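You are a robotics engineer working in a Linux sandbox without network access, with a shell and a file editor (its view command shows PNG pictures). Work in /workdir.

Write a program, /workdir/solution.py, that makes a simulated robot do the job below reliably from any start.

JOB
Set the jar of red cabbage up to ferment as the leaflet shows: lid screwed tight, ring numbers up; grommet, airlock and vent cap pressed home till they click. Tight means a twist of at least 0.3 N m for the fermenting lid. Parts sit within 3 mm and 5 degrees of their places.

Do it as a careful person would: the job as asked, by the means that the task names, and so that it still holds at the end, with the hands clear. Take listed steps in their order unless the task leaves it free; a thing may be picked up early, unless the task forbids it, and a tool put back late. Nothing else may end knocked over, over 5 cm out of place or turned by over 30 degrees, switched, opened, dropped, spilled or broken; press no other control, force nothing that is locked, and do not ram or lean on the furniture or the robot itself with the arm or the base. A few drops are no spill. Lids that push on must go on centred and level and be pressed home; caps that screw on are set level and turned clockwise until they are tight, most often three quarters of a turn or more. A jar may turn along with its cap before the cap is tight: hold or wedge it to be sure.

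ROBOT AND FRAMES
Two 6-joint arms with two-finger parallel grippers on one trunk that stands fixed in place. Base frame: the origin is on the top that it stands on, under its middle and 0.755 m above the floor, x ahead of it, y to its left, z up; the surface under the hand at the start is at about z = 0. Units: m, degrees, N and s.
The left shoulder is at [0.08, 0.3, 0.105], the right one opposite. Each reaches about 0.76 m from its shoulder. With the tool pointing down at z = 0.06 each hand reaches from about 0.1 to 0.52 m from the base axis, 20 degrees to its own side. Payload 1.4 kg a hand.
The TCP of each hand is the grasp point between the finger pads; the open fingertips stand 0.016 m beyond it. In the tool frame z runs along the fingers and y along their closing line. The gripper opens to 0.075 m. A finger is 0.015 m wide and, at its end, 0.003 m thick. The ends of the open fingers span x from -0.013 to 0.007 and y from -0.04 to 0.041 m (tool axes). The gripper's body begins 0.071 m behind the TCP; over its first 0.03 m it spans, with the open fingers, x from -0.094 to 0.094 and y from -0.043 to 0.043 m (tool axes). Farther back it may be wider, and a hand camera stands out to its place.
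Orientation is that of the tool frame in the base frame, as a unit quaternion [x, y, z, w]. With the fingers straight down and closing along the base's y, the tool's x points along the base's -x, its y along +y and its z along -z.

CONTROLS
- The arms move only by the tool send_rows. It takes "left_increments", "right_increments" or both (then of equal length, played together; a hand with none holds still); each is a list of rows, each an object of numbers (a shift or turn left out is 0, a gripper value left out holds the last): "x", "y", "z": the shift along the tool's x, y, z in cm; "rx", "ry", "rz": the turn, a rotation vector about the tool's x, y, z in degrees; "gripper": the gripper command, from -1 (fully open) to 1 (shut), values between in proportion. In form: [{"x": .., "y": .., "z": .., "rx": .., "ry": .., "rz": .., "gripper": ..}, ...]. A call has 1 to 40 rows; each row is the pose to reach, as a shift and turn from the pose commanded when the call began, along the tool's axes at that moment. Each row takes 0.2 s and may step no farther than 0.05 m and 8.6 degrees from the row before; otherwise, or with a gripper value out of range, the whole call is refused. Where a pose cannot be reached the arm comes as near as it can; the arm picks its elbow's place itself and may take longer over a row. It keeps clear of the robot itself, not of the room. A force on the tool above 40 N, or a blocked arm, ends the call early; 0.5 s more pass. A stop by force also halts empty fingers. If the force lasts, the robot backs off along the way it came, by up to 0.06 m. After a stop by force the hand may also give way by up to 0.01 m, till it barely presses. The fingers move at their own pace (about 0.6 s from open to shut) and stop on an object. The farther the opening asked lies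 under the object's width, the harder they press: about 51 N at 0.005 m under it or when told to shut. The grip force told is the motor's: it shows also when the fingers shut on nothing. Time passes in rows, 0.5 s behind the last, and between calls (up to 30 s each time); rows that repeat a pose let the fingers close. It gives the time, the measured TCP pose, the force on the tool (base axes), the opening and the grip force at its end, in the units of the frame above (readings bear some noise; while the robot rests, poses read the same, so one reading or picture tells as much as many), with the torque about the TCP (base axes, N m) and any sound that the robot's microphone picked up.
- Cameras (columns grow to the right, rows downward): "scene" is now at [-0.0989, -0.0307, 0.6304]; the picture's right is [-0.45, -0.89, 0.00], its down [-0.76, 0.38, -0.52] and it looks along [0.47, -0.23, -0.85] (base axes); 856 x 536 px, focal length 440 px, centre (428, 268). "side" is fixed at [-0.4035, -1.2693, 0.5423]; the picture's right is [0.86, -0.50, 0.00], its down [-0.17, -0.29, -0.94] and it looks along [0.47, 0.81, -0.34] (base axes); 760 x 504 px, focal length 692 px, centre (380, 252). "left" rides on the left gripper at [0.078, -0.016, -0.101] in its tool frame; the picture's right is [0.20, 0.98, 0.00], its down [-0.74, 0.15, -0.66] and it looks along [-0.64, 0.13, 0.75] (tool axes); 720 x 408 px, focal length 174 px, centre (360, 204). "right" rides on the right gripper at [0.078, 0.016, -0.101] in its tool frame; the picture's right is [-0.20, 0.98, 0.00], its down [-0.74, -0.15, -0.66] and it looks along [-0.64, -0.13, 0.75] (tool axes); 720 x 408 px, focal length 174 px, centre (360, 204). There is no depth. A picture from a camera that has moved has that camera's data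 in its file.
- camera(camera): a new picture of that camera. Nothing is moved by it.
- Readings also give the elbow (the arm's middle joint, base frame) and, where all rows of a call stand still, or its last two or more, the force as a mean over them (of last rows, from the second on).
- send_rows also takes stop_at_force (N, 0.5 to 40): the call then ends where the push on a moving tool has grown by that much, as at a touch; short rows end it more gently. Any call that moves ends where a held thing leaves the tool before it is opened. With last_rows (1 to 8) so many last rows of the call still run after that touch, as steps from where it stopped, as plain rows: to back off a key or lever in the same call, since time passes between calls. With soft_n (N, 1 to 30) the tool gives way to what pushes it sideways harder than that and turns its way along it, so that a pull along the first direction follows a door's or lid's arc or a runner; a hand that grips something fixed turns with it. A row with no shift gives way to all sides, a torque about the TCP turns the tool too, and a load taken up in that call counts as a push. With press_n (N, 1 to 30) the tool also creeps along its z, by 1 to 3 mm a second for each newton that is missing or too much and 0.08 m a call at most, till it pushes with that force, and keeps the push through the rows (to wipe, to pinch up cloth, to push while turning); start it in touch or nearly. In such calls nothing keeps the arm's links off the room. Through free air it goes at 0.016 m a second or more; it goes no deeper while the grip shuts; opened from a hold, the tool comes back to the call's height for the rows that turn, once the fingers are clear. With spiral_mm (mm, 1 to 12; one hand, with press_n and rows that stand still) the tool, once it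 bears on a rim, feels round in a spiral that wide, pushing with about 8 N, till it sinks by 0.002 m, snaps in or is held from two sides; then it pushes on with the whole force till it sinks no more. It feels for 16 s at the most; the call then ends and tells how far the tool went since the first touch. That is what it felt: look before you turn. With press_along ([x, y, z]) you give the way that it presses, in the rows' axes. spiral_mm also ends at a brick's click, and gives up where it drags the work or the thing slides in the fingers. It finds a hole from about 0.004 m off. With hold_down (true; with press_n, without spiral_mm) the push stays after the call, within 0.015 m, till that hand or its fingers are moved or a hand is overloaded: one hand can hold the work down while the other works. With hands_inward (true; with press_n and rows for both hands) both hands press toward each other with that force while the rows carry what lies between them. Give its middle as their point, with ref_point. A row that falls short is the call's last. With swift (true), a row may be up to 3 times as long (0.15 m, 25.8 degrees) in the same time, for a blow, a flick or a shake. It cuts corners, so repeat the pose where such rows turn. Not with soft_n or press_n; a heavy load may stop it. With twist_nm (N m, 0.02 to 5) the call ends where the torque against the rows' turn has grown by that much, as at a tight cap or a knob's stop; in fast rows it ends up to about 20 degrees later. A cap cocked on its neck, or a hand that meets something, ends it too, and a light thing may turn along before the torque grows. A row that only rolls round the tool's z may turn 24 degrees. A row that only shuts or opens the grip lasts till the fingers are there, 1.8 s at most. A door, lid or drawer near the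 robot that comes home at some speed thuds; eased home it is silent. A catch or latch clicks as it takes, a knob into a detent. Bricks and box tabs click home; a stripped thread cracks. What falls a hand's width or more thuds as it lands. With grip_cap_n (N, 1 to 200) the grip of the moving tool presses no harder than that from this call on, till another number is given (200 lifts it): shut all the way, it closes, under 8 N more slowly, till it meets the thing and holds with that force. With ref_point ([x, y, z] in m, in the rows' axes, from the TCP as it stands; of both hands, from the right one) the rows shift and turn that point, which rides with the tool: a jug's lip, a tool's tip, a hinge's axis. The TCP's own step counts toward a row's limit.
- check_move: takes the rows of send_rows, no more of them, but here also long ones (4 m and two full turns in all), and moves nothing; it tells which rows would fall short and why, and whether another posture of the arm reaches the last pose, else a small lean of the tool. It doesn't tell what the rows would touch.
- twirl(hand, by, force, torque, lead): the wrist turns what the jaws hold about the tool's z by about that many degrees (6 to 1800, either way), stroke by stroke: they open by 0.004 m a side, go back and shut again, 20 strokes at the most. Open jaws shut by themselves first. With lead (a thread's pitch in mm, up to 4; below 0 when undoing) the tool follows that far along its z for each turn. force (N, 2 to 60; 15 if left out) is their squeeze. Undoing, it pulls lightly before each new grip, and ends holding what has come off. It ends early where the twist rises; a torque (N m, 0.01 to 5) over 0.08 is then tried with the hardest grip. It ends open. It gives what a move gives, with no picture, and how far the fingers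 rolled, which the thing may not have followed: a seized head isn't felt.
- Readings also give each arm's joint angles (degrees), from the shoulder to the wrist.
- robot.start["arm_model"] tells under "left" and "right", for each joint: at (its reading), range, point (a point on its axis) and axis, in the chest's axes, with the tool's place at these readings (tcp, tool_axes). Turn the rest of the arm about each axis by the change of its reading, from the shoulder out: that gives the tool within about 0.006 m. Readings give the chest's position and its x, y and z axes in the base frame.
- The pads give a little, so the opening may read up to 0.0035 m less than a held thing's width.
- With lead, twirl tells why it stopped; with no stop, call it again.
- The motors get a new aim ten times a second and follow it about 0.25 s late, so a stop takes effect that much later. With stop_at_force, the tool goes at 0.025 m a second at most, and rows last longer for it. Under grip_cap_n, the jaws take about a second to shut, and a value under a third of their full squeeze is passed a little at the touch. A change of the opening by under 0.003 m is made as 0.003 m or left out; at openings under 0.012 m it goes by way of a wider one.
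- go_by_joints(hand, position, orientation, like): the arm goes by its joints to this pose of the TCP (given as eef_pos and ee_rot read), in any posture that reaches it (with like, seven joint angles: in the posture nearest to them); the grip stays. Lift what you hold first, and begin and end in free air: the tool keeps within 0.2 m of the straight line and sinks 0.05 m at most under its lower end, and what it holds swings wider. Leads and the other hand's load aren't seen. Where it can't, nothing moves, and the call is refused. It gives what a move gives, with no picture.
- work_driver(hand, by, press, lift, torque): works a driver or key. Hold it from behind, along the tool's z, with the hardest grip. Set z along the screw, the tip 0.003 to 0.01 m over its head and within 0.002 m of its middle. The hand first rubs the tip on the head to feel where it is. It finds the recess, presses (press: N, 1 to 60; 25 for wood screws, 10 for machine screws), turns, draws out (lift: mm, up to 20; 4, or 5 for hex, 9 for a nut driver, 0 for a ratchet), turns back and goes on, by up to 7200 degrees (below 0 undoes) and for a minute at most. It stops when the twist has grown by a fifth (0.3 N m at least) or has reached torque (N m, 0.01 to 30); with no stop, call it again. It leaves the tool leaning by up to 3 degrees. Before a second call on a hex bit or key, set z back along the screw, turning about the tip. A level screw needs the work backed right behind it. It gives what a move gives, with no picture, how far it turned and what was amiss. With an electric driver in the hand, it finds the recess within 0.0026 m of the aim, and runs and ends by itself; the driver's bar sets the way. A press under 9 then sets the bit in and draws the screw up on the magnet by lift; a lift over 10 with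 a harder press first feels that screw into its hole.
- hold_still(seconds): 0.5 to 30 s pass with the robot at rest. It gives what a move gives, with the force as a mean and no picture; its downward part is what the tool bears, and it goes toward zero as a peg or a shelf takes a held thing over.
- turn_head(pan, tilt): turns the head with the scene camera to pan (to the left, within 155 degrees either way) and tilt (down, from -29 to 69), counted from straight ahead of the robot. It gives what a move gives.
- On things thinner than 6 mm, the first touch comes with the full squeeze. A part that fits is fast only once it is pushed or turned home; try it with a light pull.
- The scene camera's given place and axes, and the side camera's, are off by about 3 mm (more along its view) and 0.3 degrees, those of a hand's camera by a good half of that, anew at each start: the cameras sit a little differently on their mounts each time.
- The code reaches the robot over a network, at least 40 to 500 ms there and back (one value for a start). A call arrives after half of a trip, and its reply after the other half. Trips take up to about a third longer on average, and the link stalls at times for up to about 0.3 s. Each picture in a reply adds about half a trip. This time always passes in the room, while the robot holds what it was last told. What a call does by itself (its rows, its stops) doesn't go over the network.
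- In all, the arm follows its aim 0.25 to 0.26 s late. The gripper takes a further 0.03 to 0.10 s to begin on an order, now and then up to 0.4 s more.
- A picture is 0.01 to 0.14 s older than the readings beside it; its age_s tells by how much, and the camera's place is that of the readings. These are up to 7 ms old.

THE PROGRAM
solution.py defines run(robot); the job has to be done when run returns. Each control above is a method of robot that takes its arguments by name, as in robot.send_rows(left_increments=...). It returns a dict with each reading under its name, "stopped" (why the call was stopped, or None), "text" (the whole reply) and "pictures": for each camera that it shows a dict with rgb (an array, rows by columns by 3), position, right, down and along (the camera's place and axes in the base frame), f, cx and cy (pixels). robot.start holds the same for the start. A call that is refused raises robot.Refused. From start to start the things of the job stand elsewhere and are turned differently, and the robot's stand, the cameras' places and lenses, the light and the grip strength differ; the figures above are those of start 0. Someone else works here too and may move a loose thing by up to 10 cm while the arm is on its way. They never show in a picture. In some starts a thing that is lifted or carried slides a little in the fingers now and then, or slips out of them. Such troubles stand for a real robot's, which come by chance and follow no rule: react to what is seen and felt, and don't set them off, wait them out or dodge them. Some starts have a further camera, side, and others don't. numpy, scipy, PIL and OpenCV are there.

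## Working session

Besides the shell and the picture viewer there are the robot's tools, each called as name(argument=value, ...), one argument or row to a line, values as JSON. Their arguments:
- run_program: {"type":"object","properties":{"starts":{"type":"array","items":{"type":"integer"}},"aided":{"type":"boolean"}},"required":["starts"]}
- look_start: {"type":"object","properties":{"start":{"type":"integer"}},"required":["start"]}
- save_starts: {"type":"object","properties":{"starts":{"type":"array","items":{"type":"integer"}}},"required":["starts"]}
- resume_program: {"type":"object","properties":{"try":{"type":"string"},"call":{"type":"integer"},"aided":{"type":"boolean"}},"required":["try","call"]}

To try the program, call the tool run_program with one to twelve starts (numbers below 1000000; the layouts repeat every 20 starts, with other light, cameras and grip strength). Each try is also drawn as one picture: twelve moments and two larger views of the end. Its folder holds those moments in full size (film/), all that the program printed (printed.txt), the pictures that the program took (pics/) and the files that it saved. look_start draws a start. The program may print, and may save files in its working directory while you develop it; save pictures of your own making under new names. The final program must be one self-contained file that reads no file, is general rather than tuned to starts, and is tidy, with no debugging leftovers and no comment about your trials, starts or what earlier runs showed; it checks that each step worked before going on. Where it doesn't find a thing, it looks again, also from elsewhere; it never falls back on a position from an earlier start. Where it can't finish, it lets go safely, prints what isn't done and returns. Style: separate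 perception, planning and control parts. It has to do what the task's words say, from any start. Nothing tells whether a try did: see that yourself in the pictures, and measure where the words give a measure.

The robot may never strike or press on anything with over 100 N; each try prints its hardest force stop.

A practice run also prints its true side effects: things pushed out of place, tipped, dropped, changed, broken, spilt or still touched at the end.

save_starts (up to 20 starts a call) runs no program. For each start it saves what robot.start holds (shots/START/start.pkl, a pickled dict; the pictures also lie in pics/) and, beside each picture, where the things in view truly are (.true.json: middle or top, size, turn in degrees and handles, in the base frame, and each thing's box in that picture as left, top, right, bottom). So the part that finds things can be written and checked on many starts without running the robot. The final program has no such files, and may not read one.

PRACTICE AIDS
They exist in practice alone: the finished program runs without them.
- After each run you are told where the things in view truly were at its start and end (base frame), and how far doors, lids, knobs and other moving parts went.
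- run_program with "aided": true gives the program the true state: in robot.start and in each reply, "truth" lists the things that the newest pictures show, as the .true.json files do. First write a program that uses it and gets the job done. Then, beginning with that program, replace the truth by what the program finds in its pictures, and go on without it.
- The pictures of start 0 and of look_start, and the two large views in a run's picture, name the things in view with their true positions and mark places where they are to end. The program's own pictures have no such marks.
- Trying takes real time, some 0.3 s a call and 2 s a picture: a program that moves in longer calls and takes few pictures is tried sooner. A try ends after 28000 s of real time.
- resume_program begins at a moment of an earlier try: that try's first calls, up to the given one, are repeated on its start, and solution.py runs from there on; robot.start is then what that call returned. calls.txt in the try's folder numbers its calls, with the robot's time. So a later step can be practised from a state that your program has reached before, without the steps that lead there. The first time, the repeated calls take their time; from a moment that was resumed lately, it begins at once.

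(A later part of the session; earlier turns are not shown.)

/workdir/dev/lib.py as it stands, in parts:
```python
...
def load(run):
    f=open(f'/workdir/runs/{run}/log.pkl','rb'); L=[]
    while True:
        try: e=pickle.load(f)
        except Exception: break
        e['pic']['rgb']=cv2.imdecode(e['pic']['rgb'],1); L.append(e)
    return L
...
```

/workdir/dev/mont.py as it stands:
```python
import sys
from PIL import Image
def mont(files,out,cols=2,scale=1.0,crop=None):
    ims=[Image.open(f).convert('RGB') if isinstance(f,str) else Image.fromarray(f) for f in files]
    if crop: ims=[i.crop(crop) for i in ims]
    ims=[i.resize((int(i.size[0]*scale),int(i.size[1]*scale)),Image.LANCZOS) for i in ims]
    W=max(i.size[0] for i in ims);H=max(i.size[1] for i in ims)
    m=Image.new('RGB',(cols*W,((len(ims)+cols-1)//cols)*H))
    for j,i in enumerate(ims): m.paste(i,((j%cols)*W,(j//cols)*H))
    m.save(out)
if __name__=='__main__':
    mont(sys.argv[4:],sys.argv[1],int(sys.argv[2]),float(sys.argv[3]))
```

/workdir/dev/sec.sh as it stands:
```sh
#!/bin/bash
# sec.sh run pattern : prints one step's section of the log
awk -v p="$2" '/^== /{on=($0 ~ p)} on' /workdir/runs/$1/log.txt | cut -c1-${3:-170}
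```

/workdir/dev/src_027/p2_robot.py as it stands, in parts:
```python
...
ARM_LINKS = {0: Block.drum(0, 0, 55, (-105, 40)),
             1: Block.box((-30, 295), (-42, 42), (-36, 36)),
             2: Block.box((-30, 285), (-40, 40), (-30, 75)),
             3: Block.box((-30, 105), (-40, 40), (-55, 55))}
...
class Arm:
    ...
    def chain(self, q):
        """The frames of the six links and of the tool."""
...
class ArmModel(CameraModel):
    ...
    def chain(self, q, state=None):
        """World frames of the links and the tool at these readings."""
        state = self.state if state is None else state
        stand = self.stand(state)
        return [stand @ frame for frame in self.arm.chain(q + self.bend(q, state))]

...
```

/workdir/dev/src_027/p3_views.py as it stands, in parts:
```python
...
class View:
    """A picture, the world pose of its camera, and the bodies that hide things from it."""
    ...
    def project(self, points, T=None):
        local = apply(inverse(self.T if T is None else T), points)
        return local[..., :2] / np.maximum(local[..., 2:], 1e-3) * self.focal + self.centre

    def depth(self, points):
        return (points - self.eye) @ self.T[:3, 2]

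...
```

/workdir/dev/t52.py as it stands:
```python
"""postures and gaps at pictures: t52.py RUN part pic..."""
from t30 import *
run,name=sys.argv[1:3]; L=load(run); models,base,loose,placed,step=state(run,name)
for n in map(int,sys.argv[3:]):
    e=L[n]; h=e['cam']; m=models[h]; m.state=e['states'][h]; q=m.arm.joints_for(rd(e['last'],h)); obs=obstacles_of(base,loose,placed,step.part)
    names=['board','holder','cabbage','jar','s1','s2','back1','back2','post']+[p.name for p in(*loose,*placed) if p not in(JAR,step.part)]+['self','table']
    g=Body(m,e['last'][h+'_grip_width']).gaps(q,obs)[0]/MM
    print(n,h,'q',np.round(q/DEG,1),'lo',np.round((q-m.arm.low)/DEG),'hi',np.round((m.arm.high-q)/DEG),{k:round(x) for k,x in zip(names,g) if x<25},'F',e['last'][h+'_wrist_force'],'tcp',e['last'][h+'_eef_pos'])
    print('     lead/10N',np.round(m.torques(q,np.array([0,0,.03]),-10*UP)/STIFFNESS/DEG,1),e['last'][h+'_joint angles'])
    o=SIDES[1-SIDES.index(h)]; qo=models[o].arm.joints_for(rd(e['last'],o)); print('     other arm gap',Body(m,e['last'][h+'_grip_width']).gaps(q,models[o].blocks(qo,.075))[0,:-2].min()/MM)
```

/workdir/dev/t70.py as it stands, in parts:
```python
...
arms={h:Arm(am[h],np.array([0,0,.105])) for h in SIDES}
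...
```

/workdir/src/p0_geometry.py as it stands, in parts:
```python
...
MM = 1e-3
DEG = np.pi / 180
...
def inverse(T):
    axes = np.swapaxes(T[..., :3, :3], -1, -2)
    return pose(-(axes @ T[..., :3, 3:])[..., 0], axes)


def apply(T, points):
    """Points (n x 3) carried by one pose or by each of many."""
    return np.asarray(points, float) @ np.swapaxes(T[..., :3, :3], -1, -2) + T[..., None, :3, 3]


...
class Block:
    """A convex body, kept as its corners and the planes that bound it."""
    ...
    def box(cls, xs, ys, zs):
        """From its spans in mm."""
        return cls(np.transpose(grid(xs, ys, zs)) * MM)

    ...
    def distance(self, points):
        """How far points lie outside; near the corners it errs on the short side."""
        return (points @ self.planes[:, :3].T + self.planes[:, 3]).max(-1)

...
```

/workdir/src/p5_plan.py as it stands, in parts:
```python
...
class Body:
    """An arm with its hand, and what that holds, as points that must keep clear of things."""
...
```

```bash
cd /workdir && dev/sec.sh 029_start103 weight 200 | head -70; echo; dev/sec.sh 029_start96 float 200 | head -40;  echo; dev/sec.sh 029_start101 float 200 | head -30
```

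```text
== stoneware weight t=108 resume at 52 cpu 31
grasp direct left lean 22 width 26 cost 2.7
  look c58 pics [27, 1, 11] weight q0.76 (m0.66 s0.83 sh3.0) at [101.3 173.2  27.2] tilt 1.0 | true [101. 173.  28.] tilt 0
  gone 28 true [ 33. 114.  28.] tilt 0
spot stoneware weight weight q0.79 (m0.68 s0.86 sh2.0) at [ 33.7 114.7  27.4] tilt 0.6 | true [ 33. 114.  28.] tilt 0
grasp direct right lean 15 width 26 cost 2.9
  look c66 pics [30, 28, 29] weight q0.81 (m0.68 s0.90 sh3.0) at [ 33.5 114.6  27.3] tilt 0.6 | true [ 33. 114.  28.] tilt 0
  look c68 pics [31, 30] weight q0.81 (m0.63 s0.92 sh2.0) at [ 33.3 114.4  27.5] tilt 0.6 | true [ 33. 114.  28.] tilt 0
  at grasp [ 0.49 -0.72  1.35 -0.03  0.25  0.13]
  look c70 pics [32, 30, 31] weight q0.77 (m0.54 s0.93 sh2.8) at [ 33.8 114.1  27.2] tilt 0.4 | true [ 33. 114.  28.] tilt 0
  at grasp [ 0.65 -0.47  1.07  0.92 -0.46  0.41]
  closed 24.7 force 46.9
  watcher left
    merits [1.39 1.4  1.39]
  measure c80 pics [33, 34] weight q0.69 (m0.60 s0.76 sh1.7) at [ -1.8  -0.8 180.2] tilt 1.9 | true [ -2.  -1. 180.] tilt 1 moved [-1.73 -0.61  0.8  -0.72  0.13]
       jar s0.86 sh1.6 plate s0.58 sh1.6[ -0.1   0.4 115.6] cam [ 0.3  0.1 -0.4]
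  offset [-1.07 -1.81 70.08] entry 42.0 tilt 1.9
    merits [1.33 1.34 1.33]
  measure c83 pics [35, 36] weight q0.70 (m0.55 s0.80 sh1.6) at [  2.3  -2.6 156.1] tilt 8.1 | true [  2.  -3. 156.] tilt 9 moved [-0.17 -0.54 -0.1  -0.59  0.4 ]
       jar s0.82 sh1.2 plate s0.51 sh1.4[ -0.5   0.7 116.6] cam [ 0.1  0.3 -0.2]
  offset [ 0.08 -3.85 45.01] entry 42.0 tilt 8.1
  poised [-0.2  -0.39 -0.03 -0.44 -0.47]
  lowered [ 0.71 -0.71  0.03] [-0.74  4.28 41.7 ] [1.2, -0.6, 6.0]
    merits [1.33 1.33 1.34]
  measure c90 pics [37, 38] weight q0.72 (m0.60 s0.80 sh1.4) at [ -4.7   3.6 152.8] tilt 2.0 | true [ -5.   4. 153.] tilt 2 moved [-0.4  -1.4   1.1   0.13  1.05]
       jar s0.81 sh1.2 plate s0.49 sh1.3[ -2.6   2.1 117.4] cam [-1.   0.3  0.5]
  offset [ 0.   -0.43 41.01] entry 42.0 tilt 2.0
    merits [1.21 1.23 1.27]
  measure c95 pics [39, 40] weight q0.62 (m0.54 s0.67 sh1.6) at [-11.3   8.4 160.6] tilt 16.5 | true [-11.   9. 161.] tilt 16 moved [-0.18 -0.89 -0.39  0.26 -0.23]
       jar s0.74 sh1.0 plate s0.52 sh1.4[ -2.8   2.7 117.5] cam [-0.7  0.4  0.3]
  offset [-0.83  1.95 49.75] entry 42.0 tilt 16.5
  poised [-0.35  1.11 -1.36 -0.25 -0.23]
  lowered [-0.71  0.71 -0.03] [-0.07  0.41 43.31] [0.0, 1.1, 9.6]
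    merits [1.26 1.26 1.26]
  measure c102 pics [41, 42] weight q0.65 (m0.55 s0.72 sh1.6) at [ -8.9   6.7 155.8] tilt 7.1 | true [ -9.   7. 156.] tilt 7 moved [-0.66  0.96  1.26  0.3   0.93]
       jar s0.80 sh0.9 plate s0.50 sh1.3[ -3.1   2.7 118.2] cam [-0.8  0.1  0.5]
  offset [-0.66  1.43 43.72] entry 42.0 tilt 7.1
    merits [1.22 1.21 1.23]
  measure c107 pics [43, 44] weight q0.63 (m0.51 s0.72 sh1.6) at [ -8.3   7.1 155.5] tilt 7.4 | true [ -8.   7. 156.] tilt 7 moved [ 0.31 -0.1  -1.02  0.15  0.16]
       jar s0.76 sh1.0 plate s0.47 sh1.3[ -3.3   2.7 118.7] cam [-0.7 -0.   0.8]
  offset [ 1.82  2.6  43.14] entry 42.0 tilt 7.4
  poised [-0.5  -0.76  0.54  0.1  -0.12]
  lowered [-0.   -1.    0.01] [ 8.64  3.94 43.28] [0.1, -1.4, 2.2]
    merits [1.17 1.18 1.18]
  measure c114 pics [45, 46] weight q0.60 (m0.53 s0.66 sh1.6) at [ -3.8  13.8 157. ] tilt 8.8 | true [ -3.  14. 157.] tilt 8 moved [ 0.25 -1.95  0.6   0.38  0.37]
       jar s0.74 sh1.0 plate s0.49 sh1.4[ -3.7   2.9 119. ] cam [-0.7  0.3  0. ]
  offset [ 8.12  1.77 44.39] entry 42.0 tilt 8.8
    merits [1.21 1.23 1.21]
  measure c119 pics [47, 48] weight q0.61 (m0.52 s0.66 sh1.6) at [-11.2  10.  161. ] tilt 17.5 | true [-11.  10. 161.] tilt 17 moved [-0.23 -0.47 -1.    0.64  0.28]
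       jar s0.78 sh1.0 plate s0.52 sh1.4[ -3.3   3.  118.8] cam [-0.7  0.3  0.4]
  offset [ 1.35  1.43 49.03] entry 42.0 tilt 17.5
  poised [-1.27 -1.41 -0.98  0.03 -0.4 ]
  lowered [-1.    0.   -0.03] [ 1.22 -0.05 42.93] [-2.9, -1.9, 2.3]
    merits [1.28 1.28 1.28]
  measure c126 pics [49, 50] weight q0.66 (m0.59 s0.71 sh1.6) at [ -8.7   9.3 157. ] tilt 9.9 | true [ -9.  10. 157.] tilt 10 moved [-0.24  0.81  1.19  0.66  2.09]
       jar s0.74 sh0.9 plate s0.55 sh1.3[ -3.5   3.1 119.1] cam [-0.4 -0.1  0.1]
  offset [ 0.55  1.39 44.15] entry 42.0 tilt 9.9
  poised [ 1.45  0.77 -0.17  0.33 -0.08]
    merits [1.24 1.27 1.27]
  measure c135 pics [51, 52] weight q0.65 (m0.53 s0.73 sh1.6) at [-10.    6.8 157.4] tilt 10.6 | true [-10.   7. 158.] tilt 10 moved [-0.65 -0.08 -0.52  0.73  0.23]
       jar s0.78 sh0.9 plate s0.52 sh1.3[ -3.8   3.  119. ] cam [-0.8  0.1  0.6]
  offset [-1.32 -0.01 44.6 ] entry 42.0 tilt 10.6
  poised [ 0.05  0.75  0.11  0.44 -0.27]
  lowered None [-0.16 -1.55 43.78] [-0.6, 0.9, 8.4]
    merits [1.23 1.24 1.25]
  measure c142 pics [53, 54] weight q0.62 (m0.53 s0.68 sh1.6) at [ -8.7   6.5 157.4] tilt 10.2 | true [ -8.   7. 158.] tilt 10 moved [0.32 0.01 0.15 0.74 0.28]
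       jar s0.80 sh1.0 plate s0.50 sh1.3[ -3.6   3.  118.8] cam [-0.6 -0.1  0.2]
  offset [ 0.27 -0.73 44.62] entry 42.0 tilt 10.2
    merits [1.26 1.27 1.27]
  measure c147 pics [55, 56] weight q0.67 (m0.53 s0.77 sh1.7) at [ -4.5   3.1 155.5] tilt 2.1 | true [ -4.   3. 156.] tilt 2 moved [ 0.23 -1.07 -0.29  0.26 -0.45]

== airlock float t=581 resume at 341 cpu 68
closer 3 float q0.82 (m0.80 s0.83 sh3.9) at [-138.6 -247.5    9.1] tilt 90.1 | true [-139. -248.   10.] tilt 90 True
grasp SHIFT right lean -108 width 20 cost 15.1
  look c354 pics [109, 106, 107] float q0.79 (m0.80 s0.78 sh2.9) at [-138.9 -247.3    9.4] tilt 89.7 | true [-139. -248.   10.] tilt 90
  look c356 pics [110, 107, 109] float q0.81 (m0.80 s0.82 sh3.0) at [-138.7 -247.5    8.8] tilt 90.8 | true [-139. -248.   10.] tilt 90
  at grasp [ 2.03  0.17 -5.11  0.12  0.34 -0.04]
  look c358 pics [111, 109, 110] float q0.85 (m0.83 s0.86 sh3.0) at [-138.3 -247.5    8.6] tilt 93.2 | true [-139. -248.   10.] tilt 90
  at grasp [ 0.78  0.99 -5.13  0.26  1.57  0.08]
TROUBLE the fingers do not get round the airlock float true [-139. -248.   10.] tilt 90 
closer 3 float q0.77 (m0.78 s0.77 sh4.6) at [-138.6 -247.3    9.5] tilt 89.5 | true [-139. -248.   10.] tilt 90 True
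grasp SHIFT left lean 120 width 20 cost 13.9
  look c377 pics [115, 106, 107] float q0.78 (m0.79 s0.77 sh2.9) at [-139.  -247.5    9.4] tilt 89.3 | true [-139. -248.   10.] tilt 90
  look c379 pics [116, 107, 115] float q0.78 (m0.76 s0.79 sh2.9) at [-138.9 -247.5    9.4] tilt 89.2 | true [-139. -248.   10.] tilt 90
  at grasp [-1.23  1.53 -2.91 -0.51 -0.23  0.2 ]
  look c381 pics [117, 115, 116] float q0.82 (m0.73 s0.88 sh2.8) at [-138.9 -247.4    9.5] tilt 89.1 | true [-139. -248.   10.] tilt 90
  at grasp [-0.63  1.81 -1.52 -0.51  0.52 -0.09]
  closed 18.0 force 15.0
  setting down at [ 40.  200.   21.8] [1. 0. 0.] cost 5.459606483428585
closer 3 float q0.86 (m0.93 s0.81 sh2.0) at [ 41.3 199.7  21.5] tilt 90.5 | true [ 40. 199.  22.] tilt 88 True
grasp direct left lean 95 width 20 cost 4.3
  look c404 pics [122, 119, 120] float q0.83 (m0.86 s0.80 sh3.0) at [ 39.8 199.5  21.6] tilt 90.0 | true [ 40. 199.  22.] tilt 88
  look c406 pics [123, 120, 122] float q0.81 (m0.82 s0.80 sh3.0) at [ 39.6 199.3  21.6] tilt 89.8 | true [ 40. 199.  22.] tilt 88
  at grasp [-0.94 -0.82 -1.08  0.05  0.05 -0.05]
  look c408 pics [124, 122, 123] float q0.90 (m0.86 s0.93 sh3.0) at [ 39.6 198.9  21.5] tilt 88.4 | true [ 40. 199.  22.] tilt 88
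  at grasp [-0.75  0.02  0.38  0.05  2.05  0.15]
  closed 18.8 force 9.6
  watcher right
    merits [1.59 1.56 1.58]
  measure c418 pics [125, 126] float q0.80 (m0.76 s0.82 sh1.4) at [  0.8   0.9 282.5] tilt 0.9 | true [  1.   1. 282.] tilt 1 moved [1.37 0.59 3.7  0.42 0.46]
       lid s0.92 sh0.4 ring s0.86 sh0.6 grommet s0.93 sh0.5 airlock s0.75 sh1.4 cam [ 1.8 -1.6  1.5]
  offset [  0.78   1.17 104.02] entry 77.0 tilt 0.9
  poised [-0.51 -0.16  0.11 -0.18 -0.03]
    merits [1.48 1.49 1.49]
  measure c423 pics [127, 128] float q0.76 (m0.83 s0.72 sh1.3) at [ -0.4  -0.7 258.8] tilt 1.0 | true [  0.  -1. 258.] tilt 1 moved [ 0.11 -0.04 -0.17 -0.86 -0.05]
       lid s0.96 sh0.4 ring s0.94 sh0.8 grommet s0.72 sh0.7 airlock s0.60 sh1.4 cam [ 2.5 -1.2  0.7]
  offset [-0.62 -0.82 80.35] entry 77.0 tilt 1.0
  poised [-0.2  -0.04 -0.23 -0.   -0.11]
  lowered None [ 0.26 -0.48 69.12] [0.2, 0.6, 1.9]
    merits [0.84 0.79 1.25]
  measure c427 pics [129, 130] float q0.65 (m0.66 s0.83 sh0.7) at [ -0.1  -1.2 246.9] tilt 1.2 | true [  0.  -1. 247.] tilt 1 moved [-2.47 -1.03 -1.1   0.27  1.02]

== airlock float t=687 resume at 372 cpu 71
grasp direct left lean 44 width 20 cost 3.6
TROUBLE the left arm finds no free way true [ -99. -218.   26.] tilt 0 
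grasp direct right lean 30 width 20 cost 5.1
  gone 121 true [ -64. -175.   26.] tilt 0
spot airlock float float q0.93 (m0.92 s0.94 sh1.8) at [ -63.3 -175.2   26.1] tilt 0.2 | true [ -64. -175.   26.] tilt 0
grasp direct right lean 36 width 20 cost 3.3
  look c383 pics [123, 121, 122] float q0.90 (m0.90 s0.91 sh2.7) at [ -63.6 -175.7   26. ] tilt 0.4 | true [ -64. -175.   26.] tilt 0
  look c385 pics [124, 123] float q0.86 (m0.84 s0.88 sh1.7) at [ -64.  -176.7   25.9] tilt 0.4 | true [ -64. -175.   26.] tilt 0
  at grasp [ 0.92  0.32  0.17 -0.2   0.29  0.02]
  look c387 pics [125, 123, 124] float q0.81 (m0.79 s0.82 sh2.5) at [ -63.6 -176.2   25.9] tilt 0.5 | true [ -64. -175.   26.] tilt 0
  at grasp [-0.12  0.24 -0.64  0.12 -0.4  -0.85]
  closed 19.4 force 12.8
  watcher left
    merits [1.55 1.58 1.57]
  measure c394 pics [126, 127] float q0.83 (m0.80 s0.84 sh1.5) at [  2.   -0.3 280.9] tilt 1.8 | true [  2.   1. 281.] tilt 1 moved [-0.94  0.   -0.89  1.42  0.99]
       lid s0.95 sh0.9 ring s0.90 sh1.4 grommet s0.89 sh1.0 airlock s0.65 sh1.7 cam [-0.4  0.6 -0.6]
  offset [  1.61  -0.12 102.4 ] entry 77.0 tilt 1.8
  poised [ 0.44  0.54  0.02  0.05 -0.11]
    merits [1.48 1.46 1.48]
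  measure c397 pics [128, 129] float q0.73 (m0.74 s0.72 sh1.6) at [  0.2  -1.2 258.2] tilt 0.9 | true [  0.   0. 258.] tilt 2 moved [-0.13 -1.4  -0.47  0.16 -0.3 ]
       lid s0.94 sh1.0 ring s0.89 sh1.3 grommet s0.92 sh0.9 airlock s0.58 sh1.5 cam [-0.5  0.6 -0.8]
  offset [ 0.36 -1.43 79.72] entry 77.0 tilt 0.9
  poised [-0.35 -0.38 -0.08  0.01  0.02]
  lowered None [-0.53  0.63 67.07] [0.1, 2.7, 2.9]
    merits [1.48 1.52 1.51]
  measure c402 pics [130, 131] float q0.74 (m0.68 s0.85 sh0.9) at [ -1.2   1.6 245.7] tilt 0.3 | true [ -1.   3. 246.] tilt 1 moved [ 0.14  0.79  0.01  0.02 -0.37]
       lid s0.94 sh1.0 ring s0.88 sh1.4 grommet s0.94 sh0.9 airlock s0.62 sh1.5 cam [-0.2  0.4 -1. ]
  offset [-1.24  1.54 67.21] entry 77.0 tilt 0.3
  poised [ 0.24  0.18  0.66  0.54 -0.17]
```

```bash
cd /workdir && for d in runs/02[679]_*; do echo -n "$(basename $d): "; awk '/^== /{if(n)printf "%s%d ",substr(n,1,2),c; n=$3; if($3~/^t=/)n=$2; if($4!~/^t=/ && $3!~/^t=/)n=$4; c=0} /lowered/{c++} END{print ""}' $d/log.txt; done; export OMP_NUM_THREADS=1; python3 - <<'EOF'
import sys; sys.path.insert(0,'dev')
from lib import *
L=load('029_start103')
for n in range(33,75,2):
    t=L[n]['truth']; b=np.r_[t['fermenting board']['centre'][:2],0]
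    print(n,[(np.round((np.array(t[k]['centre'])-b)/MM),t[k]['tilt']) for k in('press plate','stoneware weight')])
EOF
```

```text
026_start60: pl1 we1 li1 ri1 gr1 ai1 fl1 ca1 
026_start62: pl1 we1 li1 ri1 gr2 ai1 fl1 ca1 
026_start63: pl1 we1 li1 ri1 gr1 ai1 fl1 ca1 
026_start64: pl1 we1 li1 ri1 gr1 ai0 
026_start67: pl1 we1 li1 ri1 gr1 ai1 fl1 ca1 
026_start69: pl1 we1 li1 ri1 gr1 ai1 fl1 ca1 
026_start70: pl1 we1 li1 ri1 gr1 ai1 fl1 ca1 
026_start73: pl1 we1 li1 ri1 gr1 ai1 fl1 ca1 
026_start74: pl1 we1 li1 ri0 
026_start75: pl1 we1 li1 ri1 gr1 ai1 fl1 ca1 
026_start76: pl1 we1 li1 ri1 gr1 ai1 fl0 
026_start77: pl1 we1 li1 ri1 gr1 ai1 
027_start46: pl1 we1 li1 ri1 gr1 ai1 fl1 ca1 
027_start64: pl1 we1 li1 ri1 gr1 ai1 fl1 ca1 
027_start69: pl1 we1 li1 ri1 gr1 ai1 fl1 ca1 
027_start74: pl1 we1 li1 ri1 gr1 ai1 fl1 ca1 
027_start76: pl1 we1 li1 ri1 gr1 ai1 fl1 ca1 
027_start77: pl1 we1 li1 ri1 gr1 ai1 fl1 ca1 
027_start78: pl1 we1 li1 ri1 gr1 ai1 fl1 ca1 
027_start79: pl1 we2 li1 ri1 gr1 ai1 fl1 ca1 
027_start88: pl1 we1 li1 ri1 gr1 ai1 fl1 ca1 
027_start90: pl1 we1 li1 ri1 gr1 ai1 fl1 ca1 
027_start92: pl1 we1 li1 ri1 gr1 ai1 fl1 
027_start95: pl1 we1 li1 ri1 gr1 ai1 fl1 ca1 
029_start100: pl1 we1 li1 ri1 gr1 ai1 fl1 ca1 
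029_start101: pl1 we1 li1 ri1 gr1 ai1 fl1 ca1 
029_start102: pl1 we1 li2 ri1 gr1 ai1 fl1 ca1 
029_start103: pl1 we12 li1 ri1 gr1 ai1 fl1 ca1 
029_start105: pl1 we1 li1 ri1 gr1 ai1 fl1 ca1 
029_start107: pl1 we1 li1 ri0 
029_start111: pl1 we2 li1 ri1 gr0 
029_start113: pl1 we5 li1 ri1 gr1 ai1 fl1 ca1 
029_start69: pl1 we1 li1 ri1 gr1 ai1 fl1 ca1 
029_start86: pl1 we1 li1 ri1 gr1 ai1 fl1 ca1 
029_start92: pl1 we1 li1 ri1 gr1 ai1 fl1 ca1 
029_start96: pl1 we1 li1 ri1 gr2 ai1 fl1 ca1 
33 [(array([  0.,   0., 113.]), 0), (array([ -2.,  -1., 180.]), 1)]
35 [(array([  0.,   0., 113.]), 0), (array([  2.,  -3., 156.]), 9)]
37 [(array([ -2.,   2., 113.]), 0), (array([ -5.,   4., 153.]), 2)]
39 [(array([ -2.,   2., 113.]), 0), (array([-11.,   9., 161.]), 16)]
41 [(array([ -2.,   2., 113.]), 0), (array([ -9.,   7., 156.]), 7)]
43 [(array([ -2.,   2., 113.]), 0), (array([ -8.,   7., 156.]), 7)]
45 [(array([ -2.,   2., 113.]), 0), (array([ -3.,  14., 157.]), 8)]
47 [(array([ -2.,   2., 113.]), 0), (array([-11.,  10., 161.]), 17)]
49 [(array([ -2.,   2., 113.]), 0), (array([ -9.,  10., 157.]), 10)]
51 [(array([ -2.,   2., 113.]), 0), (array([-10.,   7., 158.]), 10)]
53 [(array([ -2.,   2., 113.]), 0), (array([ -8.,   7., 158.]), 10)]
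55 [(array([ -2.,   2., 113.]), 0), (array([ -4.,   3., 156.]), 2)]
57 [(array([ -2.,   2., 113.]), 0), (array([ -9.,   6., 157.]), 9)]
59 [(array([ -1.,   2., 113.]), 0), (array([-12.,  11., 163.]), 20)]
61 [(array([ -1.,   2., 113.]), 0), (array([-10.,  10., 158.]), 11)]
63 [(array([ -1.,   2., 113.]), 0), (array([-10.,   3., 157.]), 9)]
65 [(array([ -1.,   2., 113.]), 0), (array([ -9.,  13., 157.]), 10)]
67 [(array([ -1.,   2., 113.]), 0), (array([-13.,  13., 162.]), 20)]
69 [(array([ -1.,   2., 113.]), 0), (array([-10.,  12., 158.]), 12)]
71 [(array([ -1.,   2., 113.]), 0), (array([-63., 133.,  39.]), 2)]
73 [(array([ -1.,   2., 113.]), 0), (array([-64., 130.,  28.]), 0)]
```

View /workdir/runs/029_start92/ov1.jpg

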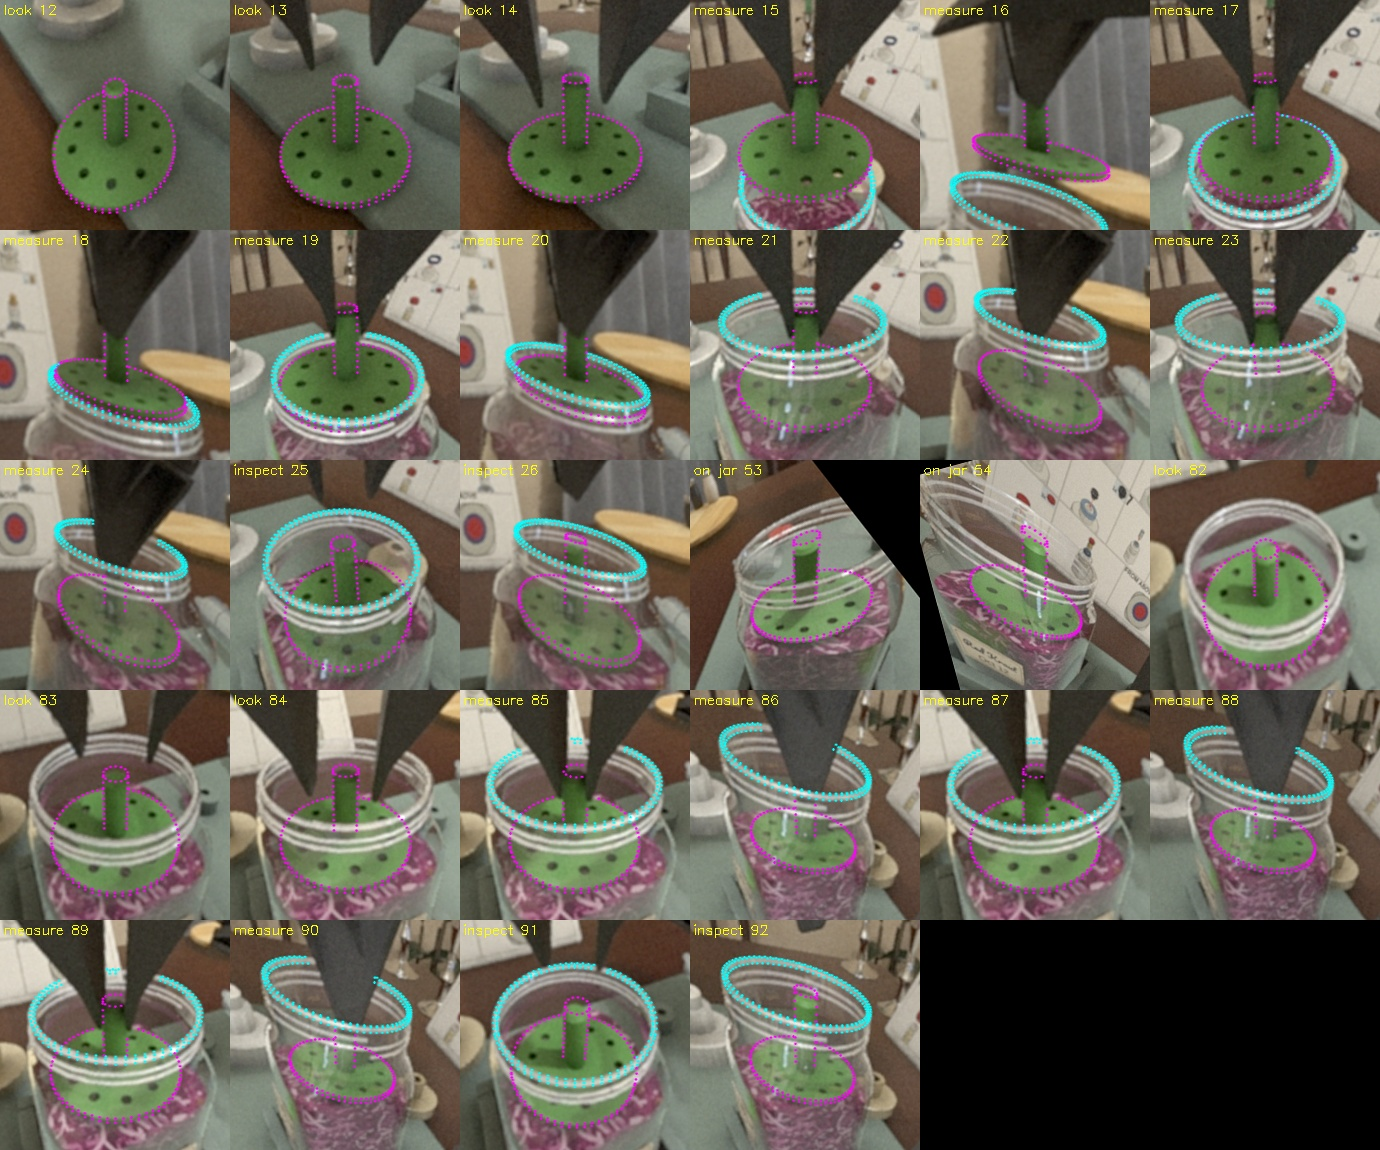

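```bash
cd /workdir && export OMP_NUM_THREADS=1 && grep -h "FINAL press plate" runs/02[5679]_*/log.txt | sed -E 's/.*\[ *(-?[0-9]+)\. +(-?[0-9]+)\. +(-?[0-9]+)\.\] tilt ([0-9]+).*/\3 t\4/' | sort | uniq -c; cat dev/t24.py | head -30; cat dev/mont.py; python3 - <<'EOF'
import sys; sys.path.insert(0,'dev')
from lib import *
L=load('029_start111')
ims=[]
for n in (85,86,117,118,119,177):
    e=L[n]; v=View(e['cam'],e['pic']); v.T=e['T']; c=v.project(np.array([[.034,-.01,.151]]))[0]
    r=int(.06*v.focal/v.depth(np.array([.034,-.01,.151])))
    im=cv2.warpAffine(e['pic']['rgb'],np.array([[200/r,0,200-c[0]*200/r],[0,200/r,200-c[1]*200/r]]),(400,400),flags=cv2.INTER_CUBIC)[::-1,::-1]
    ims.append((np.clip(im/255,0,1)**.7*255).astype(np.uint8))
cv2.imwrite('/tmp/a.png',np.vstack([np.hstack(ims[:3]),np.hstack(ims[3:])])[...,::-1])
EOF
python3 dev/t52.py 029_start111 grommet 118 119 177 | cut -c1-260
```

```text
     42 113 t0
from lib import *
def fits(run):
    f=open(f'/workdir/runs/{run}/fits.pkl','rb'); F=[]
    while True:
        try: F.append(pickle.load(f))
        except Exception: return F
def mk(e,T):
    v=View(e['cam'],e['pic']); v.T=T; v.image=v.image*e['gain']; v.blocks=[Block(*b) for b in e['blocks']]; v.e=e; v.cov=e['cov']; v.fit=e['fit']; return v
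def sunk_float(views,T):
    steps=np.transpose(grid(*[np.arange(-4,4.1,0.4)*MM]*2,np.arange(-3,3.1,0.75)*MM))
    score,count=0,1e-9
    for view in views:
        points,runs,outs,outer=FLOAT.shape.outline(T,view.eye)
        used=outer&view.sees(points)&(points[:,Z]>T[2,3]-6*MM)
        at,normal=view.across(points[used],runs[used],outs[used])
        smooth=cv2.GaussianBlur(view.image,(0,0),0.7)+6
        yellow=np.log(smooth[...,:2].mean(-1)/smooth[...,2])
        band=1.0*MM*view.focal/view.depth(T[:3,3])
        moved=view.project(points[used]+steps[:,None])
        fall=view.sample(yellow,moved-band*normal)-view.sample(yellow,moved+band*normal)
        score,count=score+np.clip(fall,-0.1,0.15).sum(1),count+used.sum()
    return steps[score.argmax()],score.max()/count
if __name__=='__main__':
  ims=[]
  for run in sys.argv[1:]:
    L=load(run); F=[f for f in fits(run) if f['tag']=='airlock float' and f['label']=='inspect']
    for f in F:
        V=[mk(L[n],T) for n,T in f['views'].items()]
        s,q=sunk_float(V,home(FLOAT)); print(run,s/MM,'%.3f'%q,tw(V[0],'airlock float')/MM,V[0].e['truth']['airlock float']['tilt'])
        for v in V:
import sys
from PIL import Image
def mont(files,out,cols=2,scale=1.0,crop=None):
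    ims=[Image.open(f).convert('RGB') if isinstance(f,str) else Image.fromarray(f) for f in files]
    if crop: ims=[i.crop(crop) for i in ims]
    ims=[i.resize((int(i.size[0]*scale),int(i.size[1]*scale)),Image.LANCZOS) for i in ims]
    W=max(i.size[0] for i in ims);H=max(i.size[1] for i in ims)
    m=Image.new('RGB',(cols*W,((len(ims)+cols-1)//cols)*H))
    for j,i in enumerate(ims): m.paste(i,((j%cols)*W,(j//cols)*H))
    m.save(out)
if __name__=='__main__':
    mont(sys.argv[4:],sys.argv[1],int(sys.argv[2]),float(sys.argv[3]))
118 left q [-48.7 -86.   82.5  54.4 -13.2 -63.6] lo [124.  92.  71. 129.  75.  54.] hi [197. 114.  79.  47. 101. 182.] {'jar': 19, 'fermenting lid': 13, 'day counter ring': 8} F [0.2, 0.9, 2.0] tcp [0.2784, -0.0647, 0.1949]
     lead/10N [-0.   2.9  2.8  7.7  3.7  1.5] [48.7, 4.1, 0.0, 96.2, 40.7, 76.8, 63.5]
     other arm gap 30.0
119 left q [-50.3 -90.1  94.4  37.9 -10.4 -68.6] lo [123.  88.  82. 112.  78.  49.] hi [198. 118.  67.  64.  98. 187.] {'jar': 5, 'stoneware weight': 25, 'fermenting lid': 1, 'day counter ring': 5} F [2.8, -0.7, 2.5] tcp [0.2814, -0.0761, 0.1833]
     lead/10N [-0.   3.   3.   9.8  2.9  1.7] [50.3, -0.1, 0.0, 108.3, 24.0, 79.7, 68.6]
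     other arm gap 30.0
177 left q [-45.6 -90.8 100.9  27.5 -22.1 -70.1] lo [127.  87.  89. 102.  66.  48.] hi [194. 119.  60.  74. 110. 188.] {'jar': 4, 'fermenting lid': 0, 'day counter ring': 8} F [1.4, 1.2, 2.4] tcp [0.2845, -0.0735, 0.1828]
     lead/10N [-0.   3.   3.   9.9  4.   2. ] [45.6, -0.7, 0.0, 114.7, 13.6, 67.9, 70.0]
     other arm gap 30.0
```

View /tmp/a.png

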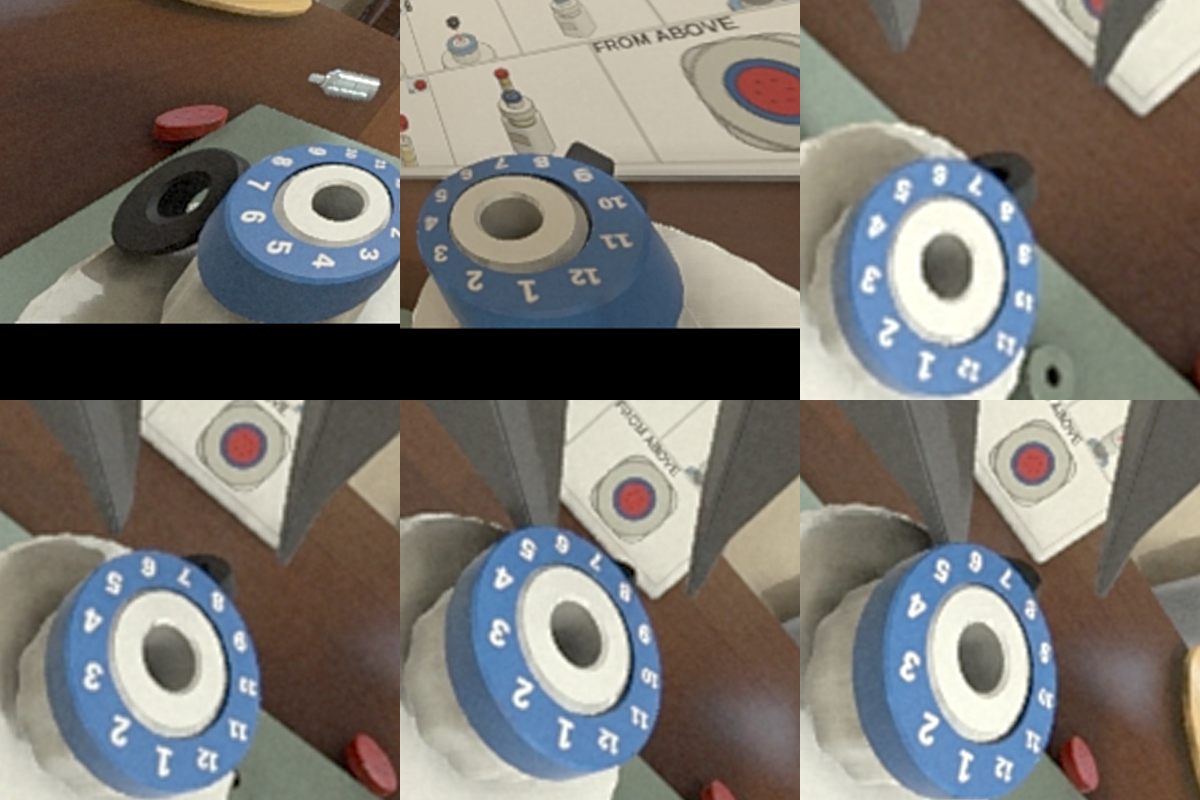

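```bash
cd /workdir && export OMP_NUM_THREADS=1 OPENBLAS_NUM_THREADS=1 && rm -rf dev/src_029 && cp -r src dev/src_029 && cat > dev/t72.py <<'EOF'
from t70 import *
pts=Body(None,.075).points
for top,wide,low in ((75,100,25),(70,100,40),(85,100,20),(60,95,50)):
  PED=Block(np.r_[Block.box((-40,40),(-wide,wide),(0,low)).corners,Block.box((-40,40),(-40,40),(0,top)).corners])
  F=[]
  for s,q,g,h in D:
    fr=arms[s].chain(q); P=apply(fr[-1],pts)
    F.append([PED.distance(P-arms[s].foot*(1,1,0)).min()]+[ARM_LINKS[i].distance(apply(inverse(fr[i]),P)).min() for i in(0,1)])
  F=np.array(F)/MM; print(top,wide,low)
  m=F[:,1:].min(1)>9
  print('  ped only: hits',np.round(np.sort(F[m&hit,0])),'free',np.round(np.sort(F[m&~hit,0])[:14]))
for gap in (5,7,10,13,16): print(gap,'missed',(hit&(F.min(1)>gap)).sum(),'lost',(~hit&(F.min(1)<gap)).sum())
for (s,q,g,h),f in zip(D,F):
    if h and f.min()>4: print(s,np.round(q/DEG),np.round(f))
EOF
python3 dev/t72.py | tail -22
```

```text
Counter({'every row is in reach': 756, "left hand would fall short: row # (row #: the arm would meet the robot's body; short by # m and # degrees; no clear posture reache": 73, "right hand would fall short: row # (row #: the arm would meet the robot's body; short by # m and # degrees; no clear posture reach": 69, "left hand would fall short: row # (row #: the arm would meet the robot's body; short by # m and # degrees; another posture of the ": 1, "right hand would fall short: row # (row #: the arm would meet the robot's body; short by # m and # degrees; another posture of the": 1})
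75 100 25
  ped only: hits [-5. -4.  1.  4.  6.  7. 10. 12. 13. 18. 19.] free [ 3. 10. 11. 12. 13. 13. 14. 15. 15. 15. 16. 17. 17. 18.]
70 100 40
  ped only: hits [-11.  -6.  -5.  -3.   1.   2.   2.   4.   5.   8.  10.] free [ 2.  4.  5. 10. 11. 12. 12. 13. 13. 14. 14. 15. 15. 16.]
85 100 20
  ped only: hits [-6. -3.  0.  4.  6.  6. 11. 13. 15. 17. 21.] free [ 2.  9. 11. 12. 13. 13. 14. 15. 15. 15. 16. 16. 16. 17.]
60 95 50
  ped only: hits [-13.  -7.  -7.  -2.  -1.   1.   2.   4.   4.   5.   6.] free [ 2.  3.  5. 11. 11. 11. 12. 12. 12. 13. 13. 14. 14. 14.]
5 missed 4 lost 164
7 missed 1 lost 193
10 missed 0 lost 233
13 missed 0 lost 282
16 missed 0 lost 338
left [  46. -111.  122.   84.   16.  -47.] [ 5. 14. 13.]
left [-71. -92. 116.  97. -10. 108.] [ 4. 35. 28.]
left [ -60. -118.  138.   68.   17.   68.] [13. 24.  8.]
left [  16. -115.  131.   50.    6.    6.] [31. 15.  7.]
right [  60. -122.  127.   78.   16.  -59.] [ 6. 22. 14.]
```

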